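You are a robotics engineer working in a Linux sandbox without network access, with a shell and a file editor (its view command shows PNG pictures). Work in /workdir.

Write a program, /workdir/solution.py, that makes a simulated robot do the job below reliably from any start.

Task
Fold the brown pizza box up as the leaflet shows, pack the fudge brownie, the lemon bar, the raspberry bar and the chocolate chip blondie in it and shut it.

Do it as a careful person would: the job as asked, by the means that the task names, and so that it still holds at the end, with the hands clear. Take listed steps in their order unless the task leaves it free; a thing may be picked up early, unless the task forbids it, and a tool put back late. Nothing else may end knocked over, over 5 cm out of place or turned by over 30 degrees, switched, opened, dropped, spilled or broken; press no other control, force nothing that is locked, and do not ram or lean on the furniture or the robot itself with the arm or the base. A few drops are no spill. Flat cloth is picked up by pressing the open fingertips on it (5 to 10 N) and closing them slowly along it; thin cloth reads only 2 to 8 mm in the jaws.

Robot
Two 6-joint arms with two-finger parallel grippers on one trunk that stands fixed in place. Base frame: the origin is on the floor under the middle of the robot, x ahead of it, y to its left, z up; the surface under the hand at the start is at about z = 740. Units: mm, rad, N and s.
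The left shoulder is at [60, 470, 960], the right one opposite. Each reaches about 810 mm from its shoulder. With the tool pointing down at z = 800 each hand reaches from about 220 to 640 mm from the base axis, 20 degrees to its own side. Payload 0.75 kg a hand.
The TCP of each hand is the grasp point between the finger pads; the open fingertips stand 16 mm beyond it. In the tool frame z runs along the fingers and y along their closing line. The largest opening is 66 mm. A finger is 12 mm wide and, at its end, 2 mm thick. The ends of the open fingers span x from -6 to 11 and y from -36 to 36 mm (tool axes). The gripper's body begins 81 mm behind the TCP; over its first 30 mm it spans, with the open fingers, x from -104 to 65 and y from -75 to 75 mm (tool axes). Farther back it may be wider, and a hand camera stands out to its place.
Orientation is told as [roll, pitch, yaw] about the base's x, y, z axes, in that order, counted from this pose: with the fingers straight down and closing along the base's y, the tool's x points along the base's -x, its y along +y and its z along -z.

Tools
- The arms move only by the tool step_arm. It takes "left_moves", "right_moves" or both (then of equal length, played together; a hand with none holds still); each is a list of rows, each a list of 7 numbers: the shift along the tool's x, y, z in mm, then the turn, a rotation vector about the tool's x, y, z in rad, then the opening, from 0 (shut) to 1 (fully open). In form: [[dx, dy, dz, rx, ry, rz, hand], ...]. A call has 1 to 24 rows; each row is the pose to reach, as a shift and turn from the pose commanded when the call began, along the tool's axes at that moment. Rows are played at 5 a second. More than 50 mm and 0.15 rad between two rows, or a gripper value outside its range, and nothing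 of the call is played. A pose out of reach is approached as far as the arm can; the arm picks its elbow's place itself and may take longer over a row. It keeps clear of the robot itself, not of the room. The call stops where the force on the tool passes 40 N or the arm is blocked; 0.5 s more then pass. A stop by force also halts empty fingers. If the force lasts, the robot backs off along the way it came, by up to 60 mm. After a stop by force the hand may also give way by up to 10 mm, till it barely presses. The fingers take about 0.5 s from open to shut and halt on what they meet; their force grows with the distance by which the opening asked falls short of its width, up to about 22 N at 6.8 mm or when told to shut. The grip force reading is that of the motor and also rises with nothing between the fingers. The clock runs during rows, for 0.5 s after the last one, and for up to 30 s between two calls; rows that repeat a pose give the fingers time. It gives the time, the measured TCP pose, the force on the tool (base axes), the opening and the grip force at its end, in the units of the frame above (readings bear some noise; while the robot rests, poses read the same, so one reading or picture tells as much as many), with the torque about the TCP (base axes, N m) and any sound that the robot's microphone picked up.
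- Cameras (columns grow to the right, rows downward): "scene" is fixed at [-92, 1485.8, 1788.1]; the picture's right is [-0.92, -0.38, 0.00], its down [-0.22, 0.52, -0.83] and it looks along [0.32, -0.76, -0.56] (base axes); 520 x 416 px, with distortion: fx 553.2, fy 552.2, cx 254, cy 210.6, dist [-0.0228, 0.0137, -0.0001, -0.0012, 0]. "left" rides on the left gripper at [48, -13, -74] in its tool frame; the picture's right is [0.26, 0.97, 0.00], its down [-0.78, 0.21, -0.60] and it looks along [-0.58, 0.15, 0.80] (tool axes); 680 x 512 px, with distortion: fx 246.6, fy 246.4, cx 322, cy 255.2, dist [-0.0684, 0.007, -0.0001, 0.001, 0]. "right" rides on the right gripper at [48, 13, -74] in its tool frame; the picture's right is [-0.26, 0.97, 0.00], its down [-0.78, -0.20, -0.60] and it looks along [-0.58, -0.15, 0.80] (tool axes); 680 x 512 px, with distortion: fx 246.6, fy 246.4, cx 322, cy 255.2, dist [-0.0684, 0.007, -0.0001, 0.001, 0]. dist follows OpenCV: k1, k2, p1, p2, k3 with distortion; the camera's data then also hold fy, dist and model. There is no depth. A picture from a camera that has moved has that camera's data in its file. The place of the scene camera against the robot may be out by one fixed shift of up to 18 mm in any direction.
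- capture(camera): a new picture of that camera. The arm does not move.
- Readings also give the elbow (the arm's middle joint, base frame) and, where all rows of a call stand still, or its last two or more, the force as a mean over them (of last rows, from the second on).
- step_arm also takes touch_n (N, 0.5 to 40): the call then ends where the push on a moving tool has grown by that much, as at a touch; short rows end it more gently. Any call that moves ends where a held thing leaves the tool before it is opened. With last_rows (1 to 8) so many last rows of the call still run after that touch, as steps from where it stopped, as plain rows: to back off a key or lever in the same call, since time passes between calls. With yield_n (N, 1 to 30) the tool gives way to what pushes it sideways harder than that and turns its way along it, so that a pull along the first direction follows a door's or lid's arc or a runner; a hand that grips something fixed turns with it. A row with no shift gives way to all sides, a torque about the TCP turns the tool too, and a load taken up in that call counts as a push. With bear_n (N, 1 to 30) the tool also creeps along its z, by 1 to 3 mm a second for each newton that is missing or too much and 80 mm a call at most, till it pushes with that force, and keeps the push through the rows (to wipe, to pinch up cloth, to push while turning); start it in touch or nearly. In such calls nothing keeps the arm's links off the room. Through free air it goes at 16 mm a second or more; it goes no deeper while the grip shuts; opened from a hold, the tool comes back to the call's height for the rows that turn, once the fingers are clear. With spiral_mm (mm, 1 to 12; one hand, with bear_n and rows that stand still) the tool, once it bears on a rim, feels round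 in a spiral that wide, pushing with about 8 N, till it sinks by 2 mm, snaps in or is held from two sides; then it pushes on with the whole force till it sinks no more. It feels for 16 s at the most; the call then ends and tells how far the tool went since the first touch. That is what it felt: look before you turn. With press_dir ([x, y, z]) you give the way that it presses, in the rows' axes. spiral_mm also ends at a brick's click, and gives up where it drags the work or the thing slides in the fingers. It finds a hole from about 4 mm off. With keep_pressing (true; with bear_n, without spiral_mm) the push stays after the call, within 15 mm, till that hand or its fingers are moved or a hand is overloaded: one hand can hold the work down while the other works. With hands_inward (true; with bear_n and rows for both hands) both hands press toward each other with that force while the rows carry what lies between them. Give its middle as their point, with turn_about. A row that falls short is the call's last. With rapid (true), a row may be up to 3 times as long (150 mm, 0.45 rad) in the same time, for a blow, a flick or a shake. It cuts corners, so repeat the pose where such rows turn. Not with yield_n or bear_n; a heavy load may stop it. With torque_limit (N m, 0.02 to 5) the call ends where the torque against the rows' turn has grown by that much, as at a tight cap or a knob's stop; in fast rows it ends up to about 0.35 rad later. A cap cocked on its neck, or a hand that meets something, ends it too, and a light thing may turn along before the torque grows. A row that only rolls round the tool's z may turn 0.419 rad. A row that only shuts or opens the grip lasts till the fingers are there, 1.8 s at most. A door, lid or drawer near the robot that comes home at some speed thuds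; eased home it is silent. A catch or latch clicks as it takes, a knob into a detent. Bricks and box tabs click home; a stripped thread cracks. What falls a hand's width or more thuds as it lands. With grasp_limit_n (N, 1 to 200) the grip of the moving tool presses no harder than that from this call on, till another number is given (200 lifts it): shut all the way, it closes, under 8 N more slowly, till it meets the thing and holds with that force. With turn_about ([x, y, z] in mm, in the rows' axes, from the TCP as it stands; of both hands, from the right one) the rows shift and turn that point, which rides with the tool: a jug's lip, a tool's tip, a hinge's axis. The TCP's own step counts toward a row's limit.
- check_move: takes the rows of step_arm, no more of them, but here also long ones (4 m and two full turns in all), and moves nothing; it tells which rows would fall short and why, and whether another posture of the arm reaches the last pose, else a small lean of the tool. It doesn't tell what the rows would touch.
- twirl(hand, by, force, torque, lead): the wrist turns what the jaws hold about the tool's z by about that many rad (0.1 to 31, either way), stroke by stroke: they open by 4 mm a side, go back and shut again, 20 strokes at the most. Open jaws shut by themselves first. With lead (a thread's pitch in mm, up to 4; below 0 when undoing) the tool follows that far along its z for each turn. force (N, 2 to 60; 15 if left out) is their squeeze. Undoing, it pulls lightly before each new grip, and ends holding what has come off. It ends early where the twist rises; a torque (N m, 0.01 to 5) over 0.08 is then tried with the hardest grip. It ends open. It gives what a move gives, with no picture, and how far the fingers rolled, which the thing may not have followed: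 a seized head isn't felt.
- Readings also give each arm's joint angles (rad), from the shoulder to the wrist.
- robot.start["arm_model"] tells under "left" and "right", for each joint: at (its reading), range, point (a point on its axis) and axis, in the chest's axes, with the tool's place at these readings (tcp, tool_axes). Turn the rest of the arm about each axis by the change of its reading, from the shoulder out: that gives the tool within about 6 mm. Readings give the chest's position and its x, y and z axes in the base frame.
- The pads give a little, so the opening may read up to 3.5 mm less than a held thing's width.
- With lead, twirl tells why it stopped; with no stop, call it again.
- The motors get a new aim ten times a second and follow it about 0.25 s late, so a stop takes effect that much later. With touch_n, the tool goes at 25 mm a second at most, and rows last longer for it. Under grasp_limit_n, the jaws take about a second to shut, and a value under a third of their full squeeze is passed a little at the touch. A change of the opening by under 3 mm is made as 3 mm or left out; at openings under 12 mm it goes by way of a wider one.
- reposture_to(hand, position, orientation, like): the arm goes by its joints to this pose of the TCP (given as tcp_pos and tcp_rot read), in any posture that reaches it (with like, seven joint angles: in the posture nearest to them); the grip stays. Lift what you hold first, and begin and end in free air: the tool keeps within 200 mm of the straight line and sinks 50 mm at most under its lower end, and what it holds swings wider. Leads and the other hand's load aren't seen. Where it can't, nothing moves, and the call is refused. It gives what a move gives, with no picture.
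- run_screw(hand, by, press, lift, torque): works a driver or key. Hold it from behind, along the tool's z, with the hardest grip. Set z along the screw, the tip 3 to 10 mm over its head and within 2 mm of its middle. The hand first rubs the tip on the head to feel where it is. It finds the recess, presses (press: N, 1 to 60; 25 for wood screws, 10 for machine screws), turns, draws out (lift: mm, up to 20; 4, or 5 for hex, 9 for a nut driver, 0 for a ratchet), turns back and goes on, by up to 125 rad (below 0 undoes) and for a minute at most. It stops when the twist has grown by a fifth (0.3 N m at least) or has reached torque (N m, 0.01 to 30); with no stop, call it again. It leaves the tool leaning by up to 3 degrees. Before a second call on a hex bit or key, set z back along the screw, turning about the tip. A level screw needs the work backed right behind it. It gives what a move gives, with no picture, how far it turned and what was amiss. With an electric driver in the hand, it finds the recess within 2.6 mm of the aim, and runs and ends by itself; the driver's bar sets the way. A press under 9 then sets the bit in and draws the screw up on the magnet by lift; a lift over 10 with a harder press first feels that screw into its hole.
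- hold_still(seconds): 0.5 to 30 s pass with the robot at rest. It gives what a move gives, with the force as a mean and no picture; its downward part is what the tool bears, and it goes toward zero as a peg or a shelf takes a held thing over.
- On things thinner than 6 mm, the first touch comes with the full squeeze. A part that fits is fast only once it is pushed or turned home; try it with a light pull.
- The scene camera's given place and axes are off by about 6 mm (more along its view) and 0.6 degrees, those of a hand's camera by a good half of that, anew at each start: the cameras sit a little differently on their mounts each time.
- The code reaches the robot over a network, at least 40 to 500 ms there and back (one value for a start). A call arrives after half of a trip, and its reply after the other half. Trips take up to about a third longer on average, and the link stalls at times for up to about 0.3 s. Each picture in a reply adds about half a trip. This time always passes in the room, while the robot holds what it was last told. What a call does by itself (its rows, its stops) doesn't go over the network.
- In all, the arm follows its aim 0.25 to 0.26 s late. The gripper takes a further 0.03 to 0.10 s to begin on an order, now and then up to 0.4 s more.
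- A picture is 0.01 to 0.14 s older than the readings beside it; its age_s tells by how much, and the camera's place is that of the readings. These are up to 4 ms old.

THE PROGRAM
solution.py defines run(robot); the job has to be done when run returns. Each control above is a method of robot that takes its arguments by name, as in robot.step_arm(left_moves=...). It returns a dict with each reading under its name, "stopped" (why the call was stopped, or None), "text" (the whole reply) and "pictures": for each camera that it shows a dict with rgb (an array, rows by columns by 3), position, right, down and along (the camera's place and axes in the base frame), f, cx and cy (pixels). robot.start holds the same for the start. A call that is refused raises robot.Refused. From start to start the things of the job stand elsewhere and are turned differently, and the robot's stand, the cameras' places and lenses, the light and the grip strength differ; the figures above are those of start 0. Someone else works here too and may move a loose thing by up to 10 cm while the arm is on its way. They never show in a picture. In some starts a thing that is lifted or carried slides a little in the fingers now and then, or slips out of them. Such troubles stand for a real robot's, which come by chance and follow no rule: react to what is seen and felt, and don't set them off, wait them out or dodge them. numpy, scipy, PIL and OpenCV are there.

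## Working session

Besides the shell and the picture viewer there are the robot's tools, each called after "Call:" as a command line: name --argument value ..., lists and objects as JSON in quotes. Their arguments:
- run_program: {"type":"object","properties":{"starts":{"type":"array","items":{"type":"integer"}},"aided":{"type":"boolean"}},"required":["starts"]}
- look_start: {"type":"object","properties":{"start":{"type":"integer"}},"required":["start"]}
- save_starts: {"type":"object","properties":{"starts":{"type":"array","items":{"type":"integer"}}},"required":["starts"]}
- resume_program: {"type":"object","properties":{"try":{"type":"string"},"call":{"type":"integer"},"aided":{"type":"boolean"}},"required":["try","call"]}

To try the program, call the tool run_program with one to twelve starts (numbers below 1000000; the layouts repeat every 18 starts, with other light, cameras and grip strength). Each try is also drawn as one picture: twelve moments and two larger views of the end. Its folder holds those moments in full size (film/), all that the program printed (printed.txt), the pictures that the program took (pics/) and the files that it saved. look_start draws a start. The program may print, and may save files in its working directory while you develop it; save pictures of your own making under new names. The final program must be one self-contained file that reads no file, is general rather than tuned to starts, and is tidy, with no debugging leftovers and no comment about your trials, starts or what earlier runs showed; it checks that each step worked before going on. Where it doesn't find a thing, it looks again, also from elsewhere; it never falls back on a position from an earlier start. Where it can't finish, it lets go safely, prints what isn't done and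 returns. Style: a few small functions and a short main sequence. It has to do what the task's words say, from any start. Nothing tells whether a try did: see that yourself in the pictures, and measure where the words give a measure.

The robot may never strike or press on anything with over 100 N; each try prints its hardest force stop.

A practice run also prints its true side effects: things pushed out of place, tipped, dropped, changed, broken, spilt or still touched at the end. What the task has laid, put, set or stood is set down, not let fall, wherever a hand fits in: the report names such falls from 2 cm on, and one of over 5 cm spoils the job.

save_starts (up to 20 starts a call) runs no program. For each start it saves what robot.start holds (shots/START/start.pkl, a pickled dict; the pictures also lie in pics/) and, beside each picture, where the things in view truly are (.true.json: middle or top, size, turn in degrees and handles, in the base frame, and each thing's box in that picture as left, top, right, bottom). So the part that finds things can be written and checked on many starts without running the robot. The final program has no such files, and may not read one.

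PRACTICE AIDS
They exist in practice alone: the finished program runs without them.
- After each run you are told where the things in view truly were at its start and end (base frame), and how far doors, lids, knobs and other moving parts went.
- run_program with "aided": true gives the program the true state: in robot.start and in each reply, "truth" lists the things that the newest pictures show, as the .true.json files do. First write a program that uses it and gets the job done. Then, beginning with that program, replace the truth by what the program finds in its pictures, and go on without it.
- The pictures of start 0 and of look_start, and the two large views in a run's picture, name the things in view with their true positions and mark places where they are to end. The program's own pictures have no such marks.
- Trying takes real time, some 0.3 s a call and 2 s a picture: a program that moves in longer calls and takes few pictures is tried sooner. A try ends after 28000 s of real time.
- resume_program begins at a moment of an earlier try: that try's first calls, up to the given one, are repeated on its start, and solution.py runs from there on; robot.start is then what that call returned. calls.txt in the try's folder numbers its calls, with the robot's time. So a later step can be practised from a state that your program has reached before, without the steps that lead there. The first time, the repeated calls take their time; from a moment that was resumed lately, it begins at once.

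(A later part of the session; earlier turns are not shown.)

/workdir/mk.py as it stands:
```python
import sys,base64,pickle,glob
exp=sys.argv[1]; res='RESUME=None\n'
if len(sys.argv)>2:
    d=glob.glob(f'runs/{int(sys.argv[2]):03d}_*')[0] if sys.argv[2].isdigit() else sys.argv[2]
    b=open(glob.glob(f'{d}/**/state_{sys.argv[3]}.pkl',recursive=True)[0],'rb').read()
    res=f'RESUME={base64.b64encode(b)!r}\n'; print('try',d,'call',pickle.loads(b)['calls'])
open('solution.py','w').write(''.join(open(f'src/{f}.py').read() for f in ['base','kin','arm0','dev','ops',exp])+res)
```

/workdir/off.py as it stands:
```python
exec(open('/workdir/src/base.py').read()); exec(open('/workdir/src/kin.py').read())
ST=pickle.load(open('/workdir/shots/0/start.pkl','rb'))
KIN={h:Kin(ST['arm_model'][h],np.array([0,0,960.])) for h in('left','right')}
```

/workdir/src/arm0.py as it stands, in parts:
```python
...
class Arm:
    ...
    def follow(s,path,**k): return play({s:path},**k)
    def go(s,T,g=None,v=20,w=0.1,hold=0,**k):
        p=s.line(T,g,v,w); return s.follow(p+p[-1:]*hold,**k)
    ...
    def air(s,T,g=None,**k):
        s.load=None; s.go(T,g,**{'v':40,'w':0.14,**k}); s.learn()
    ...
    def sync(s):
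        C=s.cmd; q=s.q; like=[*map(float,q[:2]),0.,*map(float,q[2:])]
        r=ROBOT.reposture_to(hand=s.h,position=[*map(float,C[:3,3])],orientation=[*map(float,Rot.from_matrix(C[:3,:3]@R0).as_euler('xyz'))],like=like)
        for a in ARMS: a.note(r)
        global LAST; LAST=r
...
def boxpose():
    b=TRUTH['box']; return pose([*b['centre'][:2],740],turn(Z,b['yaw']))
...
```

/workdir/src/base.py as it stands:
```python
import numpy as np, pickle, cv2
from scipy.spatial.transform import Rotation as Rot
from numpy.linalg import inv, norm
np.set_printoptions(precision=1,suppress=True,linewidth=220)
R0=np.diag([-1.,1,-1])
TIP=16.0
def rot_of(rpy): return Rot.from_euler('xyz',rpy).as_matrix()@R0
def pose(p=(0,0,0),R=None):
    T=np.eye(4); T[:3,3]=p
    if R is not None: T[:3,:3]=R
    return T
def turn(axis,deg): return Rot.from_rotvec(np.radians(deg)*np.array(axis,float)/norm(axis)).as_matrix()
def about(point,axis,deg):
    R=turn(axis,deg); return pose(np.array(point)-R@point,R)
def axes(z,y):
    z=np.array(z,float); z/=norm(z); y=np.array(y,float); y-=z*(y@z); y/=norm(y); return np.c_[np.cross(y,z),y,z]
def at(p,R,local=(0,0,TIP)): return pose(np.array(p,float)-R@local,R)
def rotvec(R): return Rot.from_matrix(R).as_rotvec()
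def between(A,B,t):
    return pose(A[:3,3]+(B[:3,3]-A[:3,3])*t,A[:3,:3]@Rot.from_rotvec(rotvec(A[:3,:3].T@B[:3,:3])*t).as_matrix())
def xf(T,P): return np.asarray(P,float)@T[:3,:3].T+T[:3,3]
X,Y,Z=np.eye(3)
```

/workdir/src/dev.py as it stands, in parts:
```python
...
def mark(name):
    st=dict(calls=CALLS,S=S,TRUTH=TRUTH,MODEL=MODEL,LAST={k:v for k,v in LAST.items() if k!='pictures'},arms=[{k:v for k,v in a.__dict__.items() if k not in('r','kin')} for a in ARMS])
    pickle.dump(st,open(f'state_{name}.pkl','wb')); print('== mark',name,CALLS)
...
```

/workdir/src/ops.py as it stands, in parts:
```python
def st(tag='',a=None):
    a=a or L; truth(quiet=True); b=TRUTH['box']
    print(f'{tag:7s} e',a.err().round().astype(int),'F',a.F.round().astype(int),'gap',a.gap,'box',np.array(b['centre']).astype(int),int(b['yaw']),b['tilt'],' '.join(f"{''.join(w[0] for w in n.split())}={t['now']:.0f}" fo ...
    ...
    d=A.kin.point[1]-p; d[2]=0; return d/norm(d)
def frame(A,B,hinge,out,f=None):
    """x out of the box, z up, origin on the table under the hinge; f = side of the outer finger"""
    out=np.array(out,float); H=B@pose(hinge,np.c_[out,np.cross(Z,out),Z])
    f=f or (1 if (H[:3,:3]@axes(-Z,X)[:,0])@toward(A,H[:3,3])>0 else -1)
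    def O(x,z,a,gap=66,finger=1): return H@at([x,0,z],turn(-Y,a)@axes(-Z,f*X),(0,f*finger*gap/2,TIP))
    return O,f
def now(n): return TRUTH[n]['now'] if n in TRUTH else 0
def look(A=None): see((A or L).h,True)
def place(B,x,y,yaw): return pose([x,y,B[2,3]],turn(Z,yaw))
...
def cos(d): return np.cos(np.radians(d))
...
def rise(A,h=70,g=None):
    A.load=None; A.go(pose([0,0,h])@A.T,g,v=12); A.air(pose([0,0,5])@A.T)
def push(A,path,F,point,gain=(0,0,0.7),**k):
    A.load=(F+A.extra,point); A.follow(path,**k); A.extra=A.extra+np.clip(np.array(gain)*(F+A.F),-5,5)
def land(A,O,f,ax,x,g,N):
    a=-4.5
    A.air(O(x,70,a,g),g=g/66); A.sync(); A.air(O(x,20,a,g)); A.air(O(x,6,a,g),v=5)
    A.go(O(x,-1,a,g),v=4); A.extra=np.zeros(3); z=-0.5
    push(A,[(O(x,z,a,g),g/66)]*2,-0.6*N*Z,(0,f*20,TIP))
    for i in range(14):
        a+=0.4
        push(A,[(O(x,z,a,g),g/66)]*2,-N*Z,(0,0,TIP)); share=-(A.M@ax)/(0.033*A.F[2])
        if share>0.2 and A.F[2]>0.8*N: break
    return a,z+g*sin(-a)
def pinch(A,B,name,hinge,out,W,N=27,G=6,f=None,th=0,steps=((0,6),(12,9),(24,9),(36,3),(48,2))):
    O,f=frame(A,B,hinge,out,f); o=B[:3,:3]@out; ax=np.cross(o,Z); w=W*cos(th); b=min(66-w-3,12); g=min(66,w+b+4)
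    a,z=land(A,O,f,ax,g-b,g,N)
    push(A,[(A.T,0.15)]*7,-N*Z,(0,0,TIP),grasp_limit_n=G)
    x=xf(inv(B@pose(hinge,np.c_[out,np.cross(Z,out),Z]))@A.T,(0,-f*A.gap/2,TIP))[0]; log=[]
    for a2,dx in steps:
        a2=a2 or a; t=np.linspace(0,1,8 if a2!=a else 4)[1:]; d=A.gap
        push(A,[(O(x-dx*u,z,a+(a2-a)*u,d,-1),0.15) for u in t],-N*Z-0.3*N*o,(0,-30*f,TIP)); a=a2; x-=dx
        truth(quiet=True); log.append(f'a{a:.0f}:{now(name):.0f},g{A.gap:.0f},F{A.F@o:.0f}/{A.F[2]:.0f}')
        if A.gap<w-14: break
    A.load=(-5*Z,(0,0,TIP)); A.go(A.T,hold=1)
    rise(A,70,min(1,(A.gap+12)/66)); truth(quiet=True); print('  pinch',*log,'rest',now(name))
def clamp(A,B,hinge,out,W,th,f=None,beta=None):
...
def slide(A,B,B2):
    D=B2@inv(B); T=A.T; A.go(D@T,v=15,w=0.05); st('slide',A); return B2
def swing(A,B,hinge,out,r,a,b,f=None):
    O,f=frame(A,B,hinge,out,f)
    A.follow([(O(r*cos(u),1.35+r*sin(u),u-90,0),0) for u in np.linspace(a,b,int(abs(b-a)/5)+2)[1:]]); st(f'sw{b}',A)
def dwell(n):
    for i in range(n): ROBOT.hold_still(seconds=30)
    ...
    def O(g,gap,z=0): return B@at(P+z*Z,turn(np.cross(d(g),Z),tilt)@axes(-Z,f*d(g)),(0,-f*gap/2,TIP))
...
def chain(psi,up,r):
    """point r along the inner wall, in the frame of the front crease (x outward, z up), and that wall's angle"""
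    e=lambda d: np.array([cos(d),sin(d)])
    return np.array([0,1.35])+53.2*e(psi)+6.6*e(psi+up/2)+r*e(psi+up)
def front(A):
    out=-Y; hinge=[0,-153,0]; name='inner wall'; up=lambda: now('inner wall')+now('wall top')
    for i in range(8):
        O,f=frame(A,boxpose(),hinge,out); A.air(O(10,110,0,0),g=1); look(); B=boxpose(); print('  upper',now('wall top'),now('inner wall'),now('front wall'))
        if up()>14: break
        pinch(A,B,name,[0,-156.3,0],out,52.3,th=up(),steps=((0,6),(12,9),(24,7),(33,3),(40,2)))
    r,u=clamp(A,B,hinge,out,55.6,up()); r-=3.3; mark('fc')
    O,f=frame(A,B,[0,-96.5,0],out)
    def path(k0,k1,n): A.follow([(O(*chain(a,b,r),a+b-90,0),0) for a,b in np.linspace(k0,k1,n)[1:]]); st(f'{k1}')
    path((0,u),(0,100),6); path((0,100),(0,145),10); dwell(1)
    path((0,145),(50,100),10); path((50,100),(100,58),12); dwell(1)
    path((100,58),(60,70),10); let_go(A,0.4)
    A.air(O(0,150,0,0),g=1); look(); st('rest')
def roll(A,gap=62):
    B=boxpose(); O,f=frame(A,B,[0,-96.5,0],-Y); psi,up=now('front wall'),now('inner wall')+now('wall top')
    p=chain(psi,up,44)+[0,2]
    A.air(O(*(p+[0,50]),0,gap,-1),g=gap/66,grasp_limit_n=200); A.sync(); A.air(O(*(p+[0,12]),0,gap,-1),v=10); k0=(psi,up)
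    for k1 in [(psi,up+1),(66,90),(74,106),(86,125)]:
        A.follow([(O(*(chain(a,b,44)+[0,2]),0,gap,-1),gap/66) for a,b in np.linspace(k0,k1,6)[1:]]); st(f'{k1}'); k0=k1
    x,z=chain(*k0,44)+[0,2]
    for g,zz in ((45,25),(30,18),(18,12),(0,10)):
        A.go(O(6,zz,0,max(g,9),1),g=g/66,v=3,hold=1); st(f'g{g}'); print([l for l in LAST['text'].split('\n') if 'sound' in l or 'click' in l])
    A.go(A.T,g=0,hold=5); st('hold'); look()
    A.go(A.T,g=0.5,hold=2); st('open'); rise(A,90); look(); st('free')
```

```bash
cd /workdir
python - <<'EOF'
s=open('/workdir/src/ops.py').read()
s=s.replace("def frame(A,B,hinge,out,f=None):","PITCH=[0]\ndef frame(A,B,hinge,out,f=None):")
s=s.replace("@axes(-Z,f*X),(0,f*finger*gap/2,TIP))\n    return O,f","@axes(-Z,f*X)@turn(Y,-PITCH[0]),(0,f*finger*gap/2,TIP))\n    return O,f")
s=s.replace("if up()>14: break","if up()>22: break").replace("    r,u=clamp(A,B,hinge,out,55.6,up()); r-=3.3; mark('fc')","    PITCH[0]=15; r,u=clamp(A,B,[0,-156.3,0],out,52.3,up(),beta=12); mark('fc')").replace("6.6*e(psi+up/2)","6.6*e(psi+up/4)")
s=s.replace("    A.air(O(0,150,0,0),g=1); look(); st('rest')","    PITCH[0]=0; A.air(O(0,150,0,0),g=1); look(); st('rest')")
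open('/workdir/src/ops.py','w').write(s)
EOF
cat > src/e6.py <<'EOF'
def main():
    front(L); mark('fr'); roll(L); mark('ro')
EOF
python - <<'EOF'
exec(open('/workdir/off.py').read())
# which way does a negative turn about tool y lean? tool x toward the shoulder
R=axes(-Z,Y); print(R[:,0], (R@turn(Y,-15))[:,2])
EOF
python mk.py e6 49 fe
```

```text
[-1.  0.  0.] [ 0.3  0.  -1. ]
try runs/049_start0 call 180
```

Call:
resume_program --try "runs/049_start0" --call 180 --aided true

```text
start 0: the program ran to its end; ended at 573 s after 80 calls; force stops 0; side effects: shoe basket was pushed out of place; baby shoe2 was pushed out of place; picture: runs/050_start0/film.png
truly, at the start (base frame, mm): brown pizza box middle [458.0, 199.0, 741.0], turned 17.0 degrees; fudge brownie middle [595.0, -283.0, 754.0], turned 74.0 degrees; brown pizza box inside top [457.0, 201.0, 743.0], turned 17.0 degrees; lemon bar middle [619.0, -213.0, 754.0], turned 72.0 degrees; raspberry bar middle [491.0, -247.0, 754.0], turned 70.0 degrees; chocolate chip blondie middle [515.0, -177.0, 754.0], turned 68.0 degrees; brown pizza box left front ear middle [380.0, 48.0, 741.0], turned to -0.0 degrees (shut 90.0, open 0.0); brown pizza box left side middle [345.0, 165.0, 741.0], turned to 0.0 degrees (shut 90.0, open 0.0); brown pizza box front wall middle [493.0, 81.0, 741.0], turned to -0.0 degrees (shut 90.0, open 0.0); brown pizza box left back ear middle [309.0, 282.0, 741.0], turned to 0.0 degrees (shut 90.0, open 0.0); brown pizza box wall top middle [502.0, 52.0, 741.0], turned to -0.0 degrees (shut 90.0, open 0.0); brown pizza box inner wall middle [510.0, 24.0, 741.0], turned to -0.0 degrees (shut 90.0, open 0.0); air vent middle [360.0, -395.0, 751.0],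 turned -90.0 degrees; bottle collar middle [450.0, -395.0, 752.0], turned -90.0 degrees; small baking sheet middle [555.0, -230.0, 746.0], turned 71.0 degrees; brown pizza box back wall middle [422.0, 317.0, 741.0], turned to -0.0 degrees (shut 90.0, open 0.0)
truly, at the end (base frame, mm): brown pizza box middle [409.0, 314.0, 742.0], turned -4.0 degrees; fudge brownie middle [595.0, -283.0, 754.0], turned 74.0 degrees; brown pizza box inside top [409.0, 316.0, 743.0], turned -4.0 degrees; lemon bar middle [619.0, -213.0, 754.0], turned 72.0 degrees; raspberry bar middle [491.0, -247.0, 754.0], turned 70.0 degrees; chocolate chip blondie middle [515.0, -177.0, 754.0], turned 68.0 degrees; brown pizza box left front ear middle [329.0, 224.0, 776.0], turned to 84.5 degrees (shut 90.0, open 0.0); brown pizza box inner wall middle [397.0, 154.0, 767.0], turned to 80.6 degrees (shut 90.0, open 0.0); brown pizza box right front ear middle [475.0, 210.0, 776.0], turned to 79.7 degrees (shut 90.0, open 0.0); brown pizza box front wall middle [400.0, 191.0, 741.0], turned to -0.0 degrees (shut 90.0, open 0.0); brown pizza box wall top middle [397.0, 161.0, 742.0], turned to 0.3 degrees (shut 90.0, open 0.0); brown pizza box left side middle [309.0, 322.0, 767.0], turned to 70.6 degrees (shut 90.0, open 0.0); brown pizza box right side middle [510.0, 306.0, 767.0], turned to 70.0 degrees (shut 90.0, open 0.0); brown pizza box back wall middle [419.0, 437.0, 741.0], turned to -0.0 degrees (shut 90.0, open 0.0); brown pizza box left back ear middle [319.0, 444.0, 766.0], turned to -0.2 degrees (shut 90.0, open 0.0); brown pizza box right back ear middle [519.0, 429.0, 766.0], turned to -0.1 degrees (shut 90.0, open 0.0)
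truly, parts that move: brown pizza box left front ear turns from 90 (shut) to 0 (open) degrees: -0 at the start, -1.2 to 143 on the way, 84.5 at the end; brown pizza box left side turns from 90 (shut) to 0 (open) degrees: 0 at the start, 0 to 90.5 on the way, 70.6 at the end; brown pizza box front wall turns from 90 (shut) to 0 (open) degrees: -0 at the start, -0.3 to 7.7 on the way, -0 at the end; brown pizza box left back ear turns from 90 (shut) to 0 (open) degrees: 0 at the start, -1.2 to 0 on the way, -0.2 at the end; brown pizza box wall top turns from 90 (shut) to 0 (open) degrees: -0 at the start, -0.4 to 14.7 on the way, 0.3 at the end; brown pizza box inner wall turns from 90 (shut) to 0 (open) degrees: -0 at the start, -0.1 to 135.4 on the way, 80.6 at the end; brown pizza box back wall turns from 90 (shut) to 0 (open) degrees: -0 at the start, -0.1 to 4 on the way, -0 at the end; brown pizza box right side turns from 90 (shut) to 0 (open) degrees: 80.8 at the start, 70 to 86.9 on the way, 70 at the end
  upper -0.0 0.0 0.3
   ! ['stopped in row 2 (left hand): the held thing left the tool; the commanded pose is now the measured one']
  pinch a-2:-0,g59,F13/28 a12:8,g58,F16/26 a24:15,g58,F14/28 a33:26,g57,F14/26 a40:36,g56,F12/28 rest 13.9
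  upper -0.4 13.9 0.0
  pinch a-3:14,g59,F13/23 a12:27,g57,F14/29 a24:37,g56,F13/26 a33:49,g54,F12/26 a40:59,g53,F10/28 rest 29.1
  upper 0.5 29.1 -0.0
clamp21 e [ 1 -1  0] F [ 4 -5  0] gap 2.1 box [410 281 742] -4 0 lfe=85 ls=71 fw=1 lbe=-1 wt=9 iw=67 rs=70 rbe=-1 rfe=80
== mark fc 232
(0, 100) e [2 0 0] F [ 2 -3  1] gap 2.1 box [409 283 742] -4 0 lfe=85 ls=71 fw=2 lbe=-1 wt=10 iw=86 rs=70 rbe=-1 rfe=80
(0, 145) e [3 0 1] F [ 0 -1  3] gap 2.0 box [409 283 741] -5 0 lfe=85 ls=71 fw=2 lbe=-1 wt=10 iw=131 rs=70 rbe=-1 rfe=80
(50, 100) e [ 1  0 -4] F [ 3 -3 -4] gap 2.0 box [409 303 757] -5 7 lfe=85 ls=71 fw=5 lbe=-1 wt=7 iw=129 bw=4 rs=70 rbe=-1 rfe=80
(100, 58) e [ 1  0 -2] F [2 0 1] gap 2.0 box [411 349 762] -5 9 lfe=85 ls=71 fw=8 wt=7 iw=132 bw=4 rs=70 rfe=80
(60, 70) e [ 0  1 -4] F [ 0  2 -2] gap 2.0 box [409 313 760] -5 8 lfe=85 ls=71 fw=6 wt=5 iw=110 bw=4 rs=70 rfe=80
free    e [0 0 0] F [ 3 -2 -2] gap 26.0 box [409 314 742] -4 0 lfe=84 ls=71 wt=1 iw=81 rs=70 rfe=80
rest    e [0 0 0] F [-3  3  0] gap 66.0 box [409 314 742] -4 0 lfe=84 ls=71 wt=1 iw=81 rs=70 rfe=80
== mark fr 243
(-0.3, 82.39999999999999) e [ 0 -4  2] F [ 0 -5 10] gap 61.5 box [409 314 742] -4 0 lfe=84 ls=71 iw=79 rs=70 rfe=80
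(66, 90) e [-1  0  1] F [ 3 -3 -1] gap 62.0 box [409 314 742] -4 0 lfe=84 ls=71 iw=81 rs=70 rfe=80
(74, 106) e [0 0 1] F [ 1 -2  1] gap 62.0 box [409 314 742] -4 0 lfe=84 ls=71 iw=81 rs=70 rfe=80
(86, 125) e [0 1 0] F [ 1 -1  2] gap 62.0 box [409 314 742] -4 0 lfe=84 ls=71 iw=81 rs=70 rfe=80
g45     e [0 0 0] F [0 0 1] gap 45.0 box [409 314 742] -4 0 lfe=84 ls=71 iw=81 rs=70 rfe=80
[]
g30     e [0 0 0] F [-3  2  2] gap 30.0 box [409 314 742] -4 0 lfe=84 ls=71 iw=81 rs=70 rfe=80
[]
g18     e [-1  0  0] F [-3  2  1] gap 18.0 box [409 314 742] -4 0 lfe=84 ls=71 iw=81 rs=70 rfe=80
[]
g0      e [0 0 1] F [-2  2  2] gap 0.0 box [409 314 742] -4 0 lfe=84 ls=71 iw=81 rs=70 rfe=80
[]
hold    e [ 1 -1  1] F [-2  2  2] gap 0.0 box [409 314 742] -4 0 lfe=84 ls=71 iw=81 rs=70 rfe=80
open    e [ 1 -2  0] F [-1  0  1] gap 33.0 box [409 314 742] -4 0 lfe=84 ls=71 iw=81 rs=70 rfe=80
free    e [0 0 0] F [ 0  0 -2] gap 33.0 box [409 314 742] -4 0 lfe=84 ls=71 iw=81 rs=70 rfe=80
== mark ro 260
```

```bash
cd /workdir; head -14 $(ls -d runs/* | tail -1)/printed.txt
```

```text
  upper -0.0 0.0 0.3
   ! ['stopped in row 2 (left hand): the held thing left the tool; the commanded pose is now the measured one']
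  pinch a-2:-0,g59,F13/28 a12:8,g58,F16/26 a24:15,g58,F14/28 a33:26,g57,F14/26 a40:36,g56,F12/28 rest 13.9
  upper -0.4 13.9 0.0
  pinch a-3:14,g59,F13/23 a12:27,g57,F14/29 a24:37,g56,F13/26 a33:49,g54,F12/26 a40:59,g53,F10/28 rest 29.1
  upper 0.5 29.1 -0.0
clamp21 e [ 1 -1  0] F [ 4 -5  0] gap 2.1 box [410 281 742] -4 0 lfe=85 ls=71 fw=1 lbe=-1 wt=9 iw=67 rs=70 rbe=-1 rfe=80
== mark fc 232
(0, 100) e [2 0 0] F [ 2 -3  1] gap 2.1 box [409 283 742] -4 0 lfe=85 ls=71 fw=2 lbe=-1 wt=10 iw=86 rs=70 rbe=-1 rfe=80
(0, 145) e [3 0 1] F [ 0 -1  3] gap 2.0 box [409 283 741] -5 0 lfe=85 ls=71 fw=2 lbe=-1 wt=10 iw=131 rs=70 rbe=-1 rfe=80
(50, 100) e [ 1  0 -4] F [ 3 -3 -4] gap 2.0 box [409 303 757] -5 7 lfe=85 ls=71 fw=5 lbe=-1 wt=7 iw=129 bw=4 rs=70 rbe=-1 rfe=80
(100, 58) e [ 1  0 -2] F [2 0 1] gap 2.0 box [411 349 762] -5 9 lfe=85 ls=71 fw=8 wt=7 iw=132 bw=4 rs=70 rfe=80
(60, 70) e [ 0  1 -4] F [ 0  2 -2] gap 2.0 box [409 313 760] -5 8 lfe=85 ls=71 fw=6 wt=5 iw=110 bw=4 rs=70 rfe=80
free    e [0 0 0] F [ 3 -2 -2] gap 26.0 box [409 314 742] -4 0 lfe=84 ls=71 wt=1 iw=81 rs=70 rfe=80
```

```bash
cd /workdir
python - <<'EOF'
s=open('/workdir/src/ops.py').read()
s=s.replace("def land(A,O,f,ax,x,g,N):","def land(A,O,f,ax,x,g,N,nudge=0):")
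s=s.replace("""    A.air(O(x,70,a,g),g=g/66); A.sync(); A.air(O(x,20,a,g)); A.air(O(x,6,a,g),v=5)
""","""    A.air(O(x+nudge,90,a,g),g=g/66); A.sync(); A.air(O(x+nudge,20,a,g),v=20); A.air(O(x+nudge,6,a,g),v=5)
    if nudge: A.air(O(x+nudge,2,a,g),v=5); A.air(O(x,1.5,a,g),v=3)
""")
s=s.replace("steps=((0,6),(12,9),(24,9),(36,3),(48,2))):","steps=((0,6),(12,9),(24,9),(36,3),(48,2)),nudge=0,bmax=12):")
s=s.replace("b=min(66-w-3,12); g=min(66,w+b+4)\n    a,z=land(A,O,f,ax,g-b,g,N)","b=min(66-w-3,bmax); g=min(66,w+b+4)\n    a,z=land(A,O,f,ax,w-4 if nudge else g-b,g,N,nudge)")
a=s.index("    O,f=frame(A,B,[0,-96.5,0],out)\n    def path"); b=s.index("def roll(")
s=s[:a]+'''    swing(A,B,[0,-156.3,0],out,r,u,90); B=slide(A,B,place(B,400,205,-3))
    O,f=frame(A,B,[0,-96.5,0],out)
    A.follow([(O(*chain(0,b,r),b-90,0),0) for b in np.linspace(90,150,13)[1:]]); st('150'); dwell(1)
    p=chain(0,150,r+3)+[0.7,1.2]
    A.go(O(*p,60,18),g=18/66,hold=1); st('loose'); PITCH[0]=0
    A.go(O(*p,30,24),g=24/66); A.go(O(*p,5,30),g=30/66); st('upright')
    q=chain(0,180,r+3); A.extra=np.zeros(3)
    A.go(O(q[0],9,5,30),v=3); st('down')
    for i in range(2): push(A,[(O(q[0],8,5,30),30/66)]*3,-18*Z,(0,f*15,TIP))
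    st('flat'); dwell(1); A.load=None
    A.go(O(*p,5,30),v=4); A.go(O(75,45,0,66),g=1,v=6); rise(A,60); look(); st('rest')
def front2(A):
    out=-Y
    for i in range(4):
        O,f=frame(A,boxpose(),[0,-96.5,0],out); A.air(O(30,130,0,0),g=1); look(); B=boxpose(); st('look'); psi=now('front wall')
        if psi>42: break
        w=53.2*cos(psi)+max(0,6.6*cos(psi+now('wall top')))+1.35
        pinch(A,B,'front wall',[0,-96.5,0],out,w,nudge=12 if w>54 else 0,bmax=22,steps=((0,4),(12,6),(24,4),(36,2),(48,2)))
'''+s[b:]
s=s.replace("[(psi,up+1),(66,90),(74,106),(86,125)]","[(psi,up+1),(64,up+10),(74,up+22),(86,135)]")
open('/workdir/src/ops.py','w').write(s)
EOF
cat > src/e6.py <<'EOF'
def main():
    front(L); mark('fr'); front2(L); mark('f2'); roll(L); mark('ro')
EOF
python mk.py e6 49 fe
```

```text
try runs/049_start0 call 180
```

Call:
resume_program --try "runs/049_start0" --call 180 --aided true

```text
start 0: the program ran to its end; ended at 643 s after 137 calls; force stops 0; side effects: shoe basket was pushed out of place; picture: runs/051_start0/film.png
truly, at the start (base frame, mm): brown pizza box middle [458.0, 199.0, 741.0], turned 17.0 degrees; fudge brownie middle [595.0, -283.0, 754.0], turned 74.0 degrees; brown pizza box inside top [457.0, 201.0, 743.0], turned 17.0 degrees; lemon bar middle [619.0, -213.0, 754.0], turned 72.0 degrees; raspberry bar middle [491.0, -247.0, 754.0], turned 70.0 degrees; chocolate chip blondie middle [515.0, -177.0, 754.0], turned 68.0 degrees; brown pizza box left front ear middle [380.0, 48.0, 741.0], turned to -0.0 degrees (shut 90.0, open 0.0); brown pizza box left side middle [345.0, 165.0, 741.0], turned to 0.0 degrees (shut 90.0, open 0.0); brown pizza box front wall middle [493.0, 81.0, 741.0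], turned to -0.0 degrees (shut 90.0, open 0.0); brown pizza box left back ear middle [309.0, 282.0, 741.0], turned to 0.0 degrees (shut 90.0, open 0.0); brown pizza box wall top middle [502.0, 52.0, 741.0], turned to -0.0 degrees (shut 90.0, open 0.0); brown pizza box inner wall middle [510.0, 24.0, 741.0], turned to -0.0 degrees (shut 90.0, open 0.0); air vent middle [360.0, -395.0, 751.0], turned -90.0 degrees; bottle collar middle [450.0, -395.0, 752.0], turned -90.0 degrees; small baking sheet middle [555.0, -230.0, 746.0], turned 71.0 degrees; brown pizza box back wall middle [422.0, 317.0, 741.0], turned to -0.0 degrees (shut 90.0, open 0.0)
truly, at the end (base frame, mm): brown pizza box middle [406.0, 303.0, 741.0], turned -6.0 degrees; fudge brownie middle [595.0, -283.0, 754.0], turned 74.0 degrees; brown pizza box inside top [406.0, 305.0, 743.0], turned -6.0 degrees; lemon bar middle [619.0, -213.0, 754.0], turned 72.0 degrees; raspberry bar middle [491.0, -247.0, 754.0], turned 70.0 degrees; chocolate chip blondie middle [515.0, -177.0, 754.0], turned 68.0 degrees; brown pizza box inner wall middle [393.0, 171.0, 798.0], turned to 76.8 degrees (shut 90.0, open 0.0); brown pizza box wall top middle [392.0, 161.0, 773.0], turned to 9.8 degrees (shut 90.0, open 0.0); brown pizza box front wall middle [394.0, 185.0, 756.0], turned to 33.4 degrees (shut 90.0, open 0.0); brown pizza box left front ear middle [324.0, 215.0, 776.0], turned to 84.6 degrees (shut 90.0, open 0.0); brown pizza box right front ear middle [468.0, 198.0, 776.0], turned to 79.0 degrees (shut 90.0, open 0.0); brown pizza box left side middle [306.0, 313.0, 767.0], turned to 71.2 degrees (shut 90.0, open 0.0); brown pizza box right side middle [506.0, 293.0, 767.0], turned to 71.2 degrees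 (shut 90.0, open 0.0); brown pizza box back wall middle [419.0, 426.0, 742.0], turned to 0.0 degrees (shut 90.0, open 0.0); air vent middle [360.0, -395.0, 751.0], turned -90.0 degrees; brown pizza box left back ear middle [318.0, 435.0, 766.0], turned to -1.1 degrees (shut 90.0, open 0.0)
truly, parts that move: brown pizza box left front ear turns from 90 (shut) to 0 (open) degrees: -0 at the start, -0 to 110.1 on the way, 84.6 at the end; brown pizza box left side turns from 90 (shut) to 0 (open) degrees: 0 at the start, 0 to 71.3 on the way, 71.2 at the end; brown pizza box front wall turns from 90 (shut) to 0 (open) degrees: -0 at the start, -0.1 to 96.1 on the way, 33.4 at the end; brown pizza box left back ear turns from 90 (shut) to 0 (open) degrees: 0 at the start, -1.2 to 0 on the way, -1.1 at the end; brown pizza box wall top turns from 90 (shut) to 0 (open) degrees: -0 at the start, -0.4 to 25.4 on the way, 9.8 at the end; brown pizza box inner wall turns from 90 (shut) to 0 (open) degrees: -0 at the start, -0 to 154.6 on the way, 76.8 at the end; brown pizza box back wall turns from 90 (shut) to 0 (open) degrees: -0 at the start, -0.1 to 0.1 on the way, 0 at the end; brown pizza box right front ear turns from 90 (shut) to 0 (open) degrees: 80.1 at the start, 79 to 109.5 on the way, 79 at the end
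18.3 box [400 201 741] -4 0 lfe=84 ls=71 fw=3 lbe=-1 wt=5 iw=124 rs=70 rbe=-1 rfe=80
upright e [ 1 -3  2] F [-2  3  4] gap 30.1 box [401 211 742] -4 0 lfe=84 ls=71 lbe=-1 wt=5 iw=126 rs=70 rbe=-1 rfe=80
down    e [ 0 -3  3] F [-1 -1  7] gap 29.8 box [401 213 742] -4 0 lfe=84 ls=71 lbe=-1 wt=5 iw=152 rs=70 rbe=-1 rfe=80
flat    e [ 1  0 -3] F [ 2 -1 20] gap 30.5 box [401 213 742] -4 0 lfe=84 ls=71 lbe=-1 wt=25 iw=155 rs=70 rbe=-1 rfe=80
rest    e [0 0 0] F [ 0  1 -2] gap 65.9 box [402 215 742] -4 0 lfe=84 ls=71 lbe=-1 wt=12 iw=93 rs=70 rbe=-1 rfe=80
== mark fr 249
look    e [0 0 0] F [ 4 -5 -2] gap 65.9 box [402 215 742] -4 0 lfe=84 ls=71 lbe=-1 wt=12 iw=93 rs=70 rbe=-1 rfe=80
  pinch a-2:0,g65,F13/26 a12:15,g64,F14/29 a24:28,g63,F13/27 a36:40,g62,F10/27 a48:52,g60,F9/26 rest 22.2
look    e [0 0 0] F [-3  4 -1] gap 65.6 box [401 240 742] -5 0 lfe=85 ls=71 fw=22 lbe=-1 wt=12 iw=92 rs=70 rbe=-1 rfe=80
  pinch a-2:25,g64,F13/25 a12:50,g55,F12/28 a24:96,g24,F7/20 rest 46.2
look    e [0 0 0] F [-2  4 -1] gap 65.7 box [401 267 742] -6 0 lfe=85 ls=71 fw=46 lbe=-1 wt=10 iw=75 rs=71 rbe=-1 rfe=80
== mark f2 300
(46.1, 85.9) e [0 0 0] F [1 0 1] gap 61.7 box [401 267 742] -6 0 lfe=85 ls=71 fw=46 lbe=-1 wt=10 iw=79 rs=71 rbe=-1 rfe=80
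(64, 94.9) e [ 0  0 -3] F [ 3 -4  0] gap 61.7 box [401 268 742] -6 0 lfe=85 ls=71 fw=46 lbe=-1 wt=10 iw=87 rs=71 rbe=-1 rfe=80
(74, 106.9) e [-1  1 -1] F [ 2 -2  1] gap 61.7 box [401 268 742] -6 0 lfe=85 ls=71 fw=46 lbe=-1 wt=10 iw=87 rs=71 rbe=-1 rfe=80
(86, 135) e [ 1 -1  1] F [-1  0  3] gap 61.7 box [402 284 742] -6 0 lfe=85 ls=71 fw=22 lbe=-1 wt=12 iw=98 rs=71 rbe=-1 rfe=79
g45     e [ 0 -1 -1] F [ 2 -4  0] gap 45.1 box [406 314 742] -6 0 lfe=85 ls=71 fw=17 lbe=-1 wt=12 iw=98 rs=71 rbe=-1 rfe=79
[]
g30     e [0 0 0] F [-3  3  2] gap 30.1 box [407 320 742] -6 0 lfe=85 ls=71 fw=26 lbe=-1 wt=11 iw=85 rs=71 rbe=-1 rfe=79
[]
g18     e [2 0 3] F [-3  4  8] gap 22.1 box [407 314 742] -6 0 lfe=85 ls=71 fw=21 lbe=-1 wt=17 iw=81 rs=71 rbe=-1 rfe=79
[]
g0      e [4 1 5] F [-3  6  8] gap 20.9 box [408 311 742] -6 0 lfe=85 ls=71 fw=20 lbe=-1 wt=20 iw=79 rs=71 rbe=-1 rfe=79
[]
hold    e [4 0 5] F [-4  5  8] gap 20.9 box [408 310 742] -6 0 lfe=85 ls=71 fw=20 lbe=-1 wt=20 iw=79 rs=71 rbe=-1 rfe=79
open    e [3 0 5] F [-1  2 -1] gap 32.8 box [408 311 742] -6 0 lfe=85 ls=71 fw=23 lbe=-1 wt=11 iw=78 rs=71 rbe=-1 rfe=79
free    e [0 0 0] F [ 1  0 -2] gap 32.7 box [406 303 741] -6 0 lfe=85 ls=71 fw=33 lbe=-1 wt=10 iw=77 rs=71 rbe=-1 rfe=79
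== mark ro 317
```

```bash
cd /workdir; sed -n 7,18p $(ls -d runs/* | tail -1)/printed.txt
```

```text
clamp21 e [ 1 -3  2] F [ 2 -6  1] gap 2.1 box [410 279 741] -4 0 lfe=85 ls=71 lbe=-1 wt=10 iw=66 rs=70 rbe=-1 rfe=80
== mark fc 233
sw90    e [ 1 -2  2] F [ 2 -4  2] gap 2.1 box [410 279 742] -4 0 lfe=85 ls=71 lbe=-1 wt=10 iw=78 rs=70 rbe=-1 rfe=80
slide   e [1 1 1] F [-3  6  2] gap 2.3 box [399 206 742] -3 0 lfe=84 ls=71 lbe=-1 wt=9 iw=78 rs=70 rbe=-1 rfe=80
150     e [ 4 -2  6] F [-2  3 15] gap 2.1 box [400 201 741] -4 0 lfe=84 ls=71 fw=7 lbe=-1 wt=9 iw=132 rs=70 rbe=-1 rfe=80
loose   e [ 3 -8 14] F [-4  0 20] gap 18.3 box [400 201 741] -4 0 lfe=84 ls=71 fw=3 lbe=-1 wt=5 iw=124 rs=70 rbe=-1 rfe=80
upright e [ 1 -3  2] F [-2  3  4] gap 30.1 box [401 211 742] -4 0 lfe=84 ls=71 lbe=-1 wt=5 iw=126 rs=70 rbe=-1 rfe=80
down    e [ 0 -3  3] F [-1 -1  7] gap 29.8 box [401 213 742] -4 0 lfe=84 ls=71 lbe=-1 wt=5 iw=152 rs=70 rbe=-1 rfe=80
flat    e [ 1  0 -3] F [ 2 -1 20] gap 30.5 box [401 213 742] -4 0 lfe=84 ls=71 lbe=-1 wt=25 iw=155 rs=70 rbe=-1 rfe=80
rest    e [0 0 0] F [ 0  1 -2] gap 65.9 box [402 215 742] -4 0 lfe=84 ls=71 lbe=-1 wt=12 iw=93 rs=70 rbe=-1 rfe=80
== mark fr 249
look    e [0 0 0] F [ 4 -5 -2] gap 65.9 box [402 215 742] -4 0 lfe=84 ls=71 lbe=-1 wt=12 iw=93 rs=70 rbe=-1 rfe=80
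```

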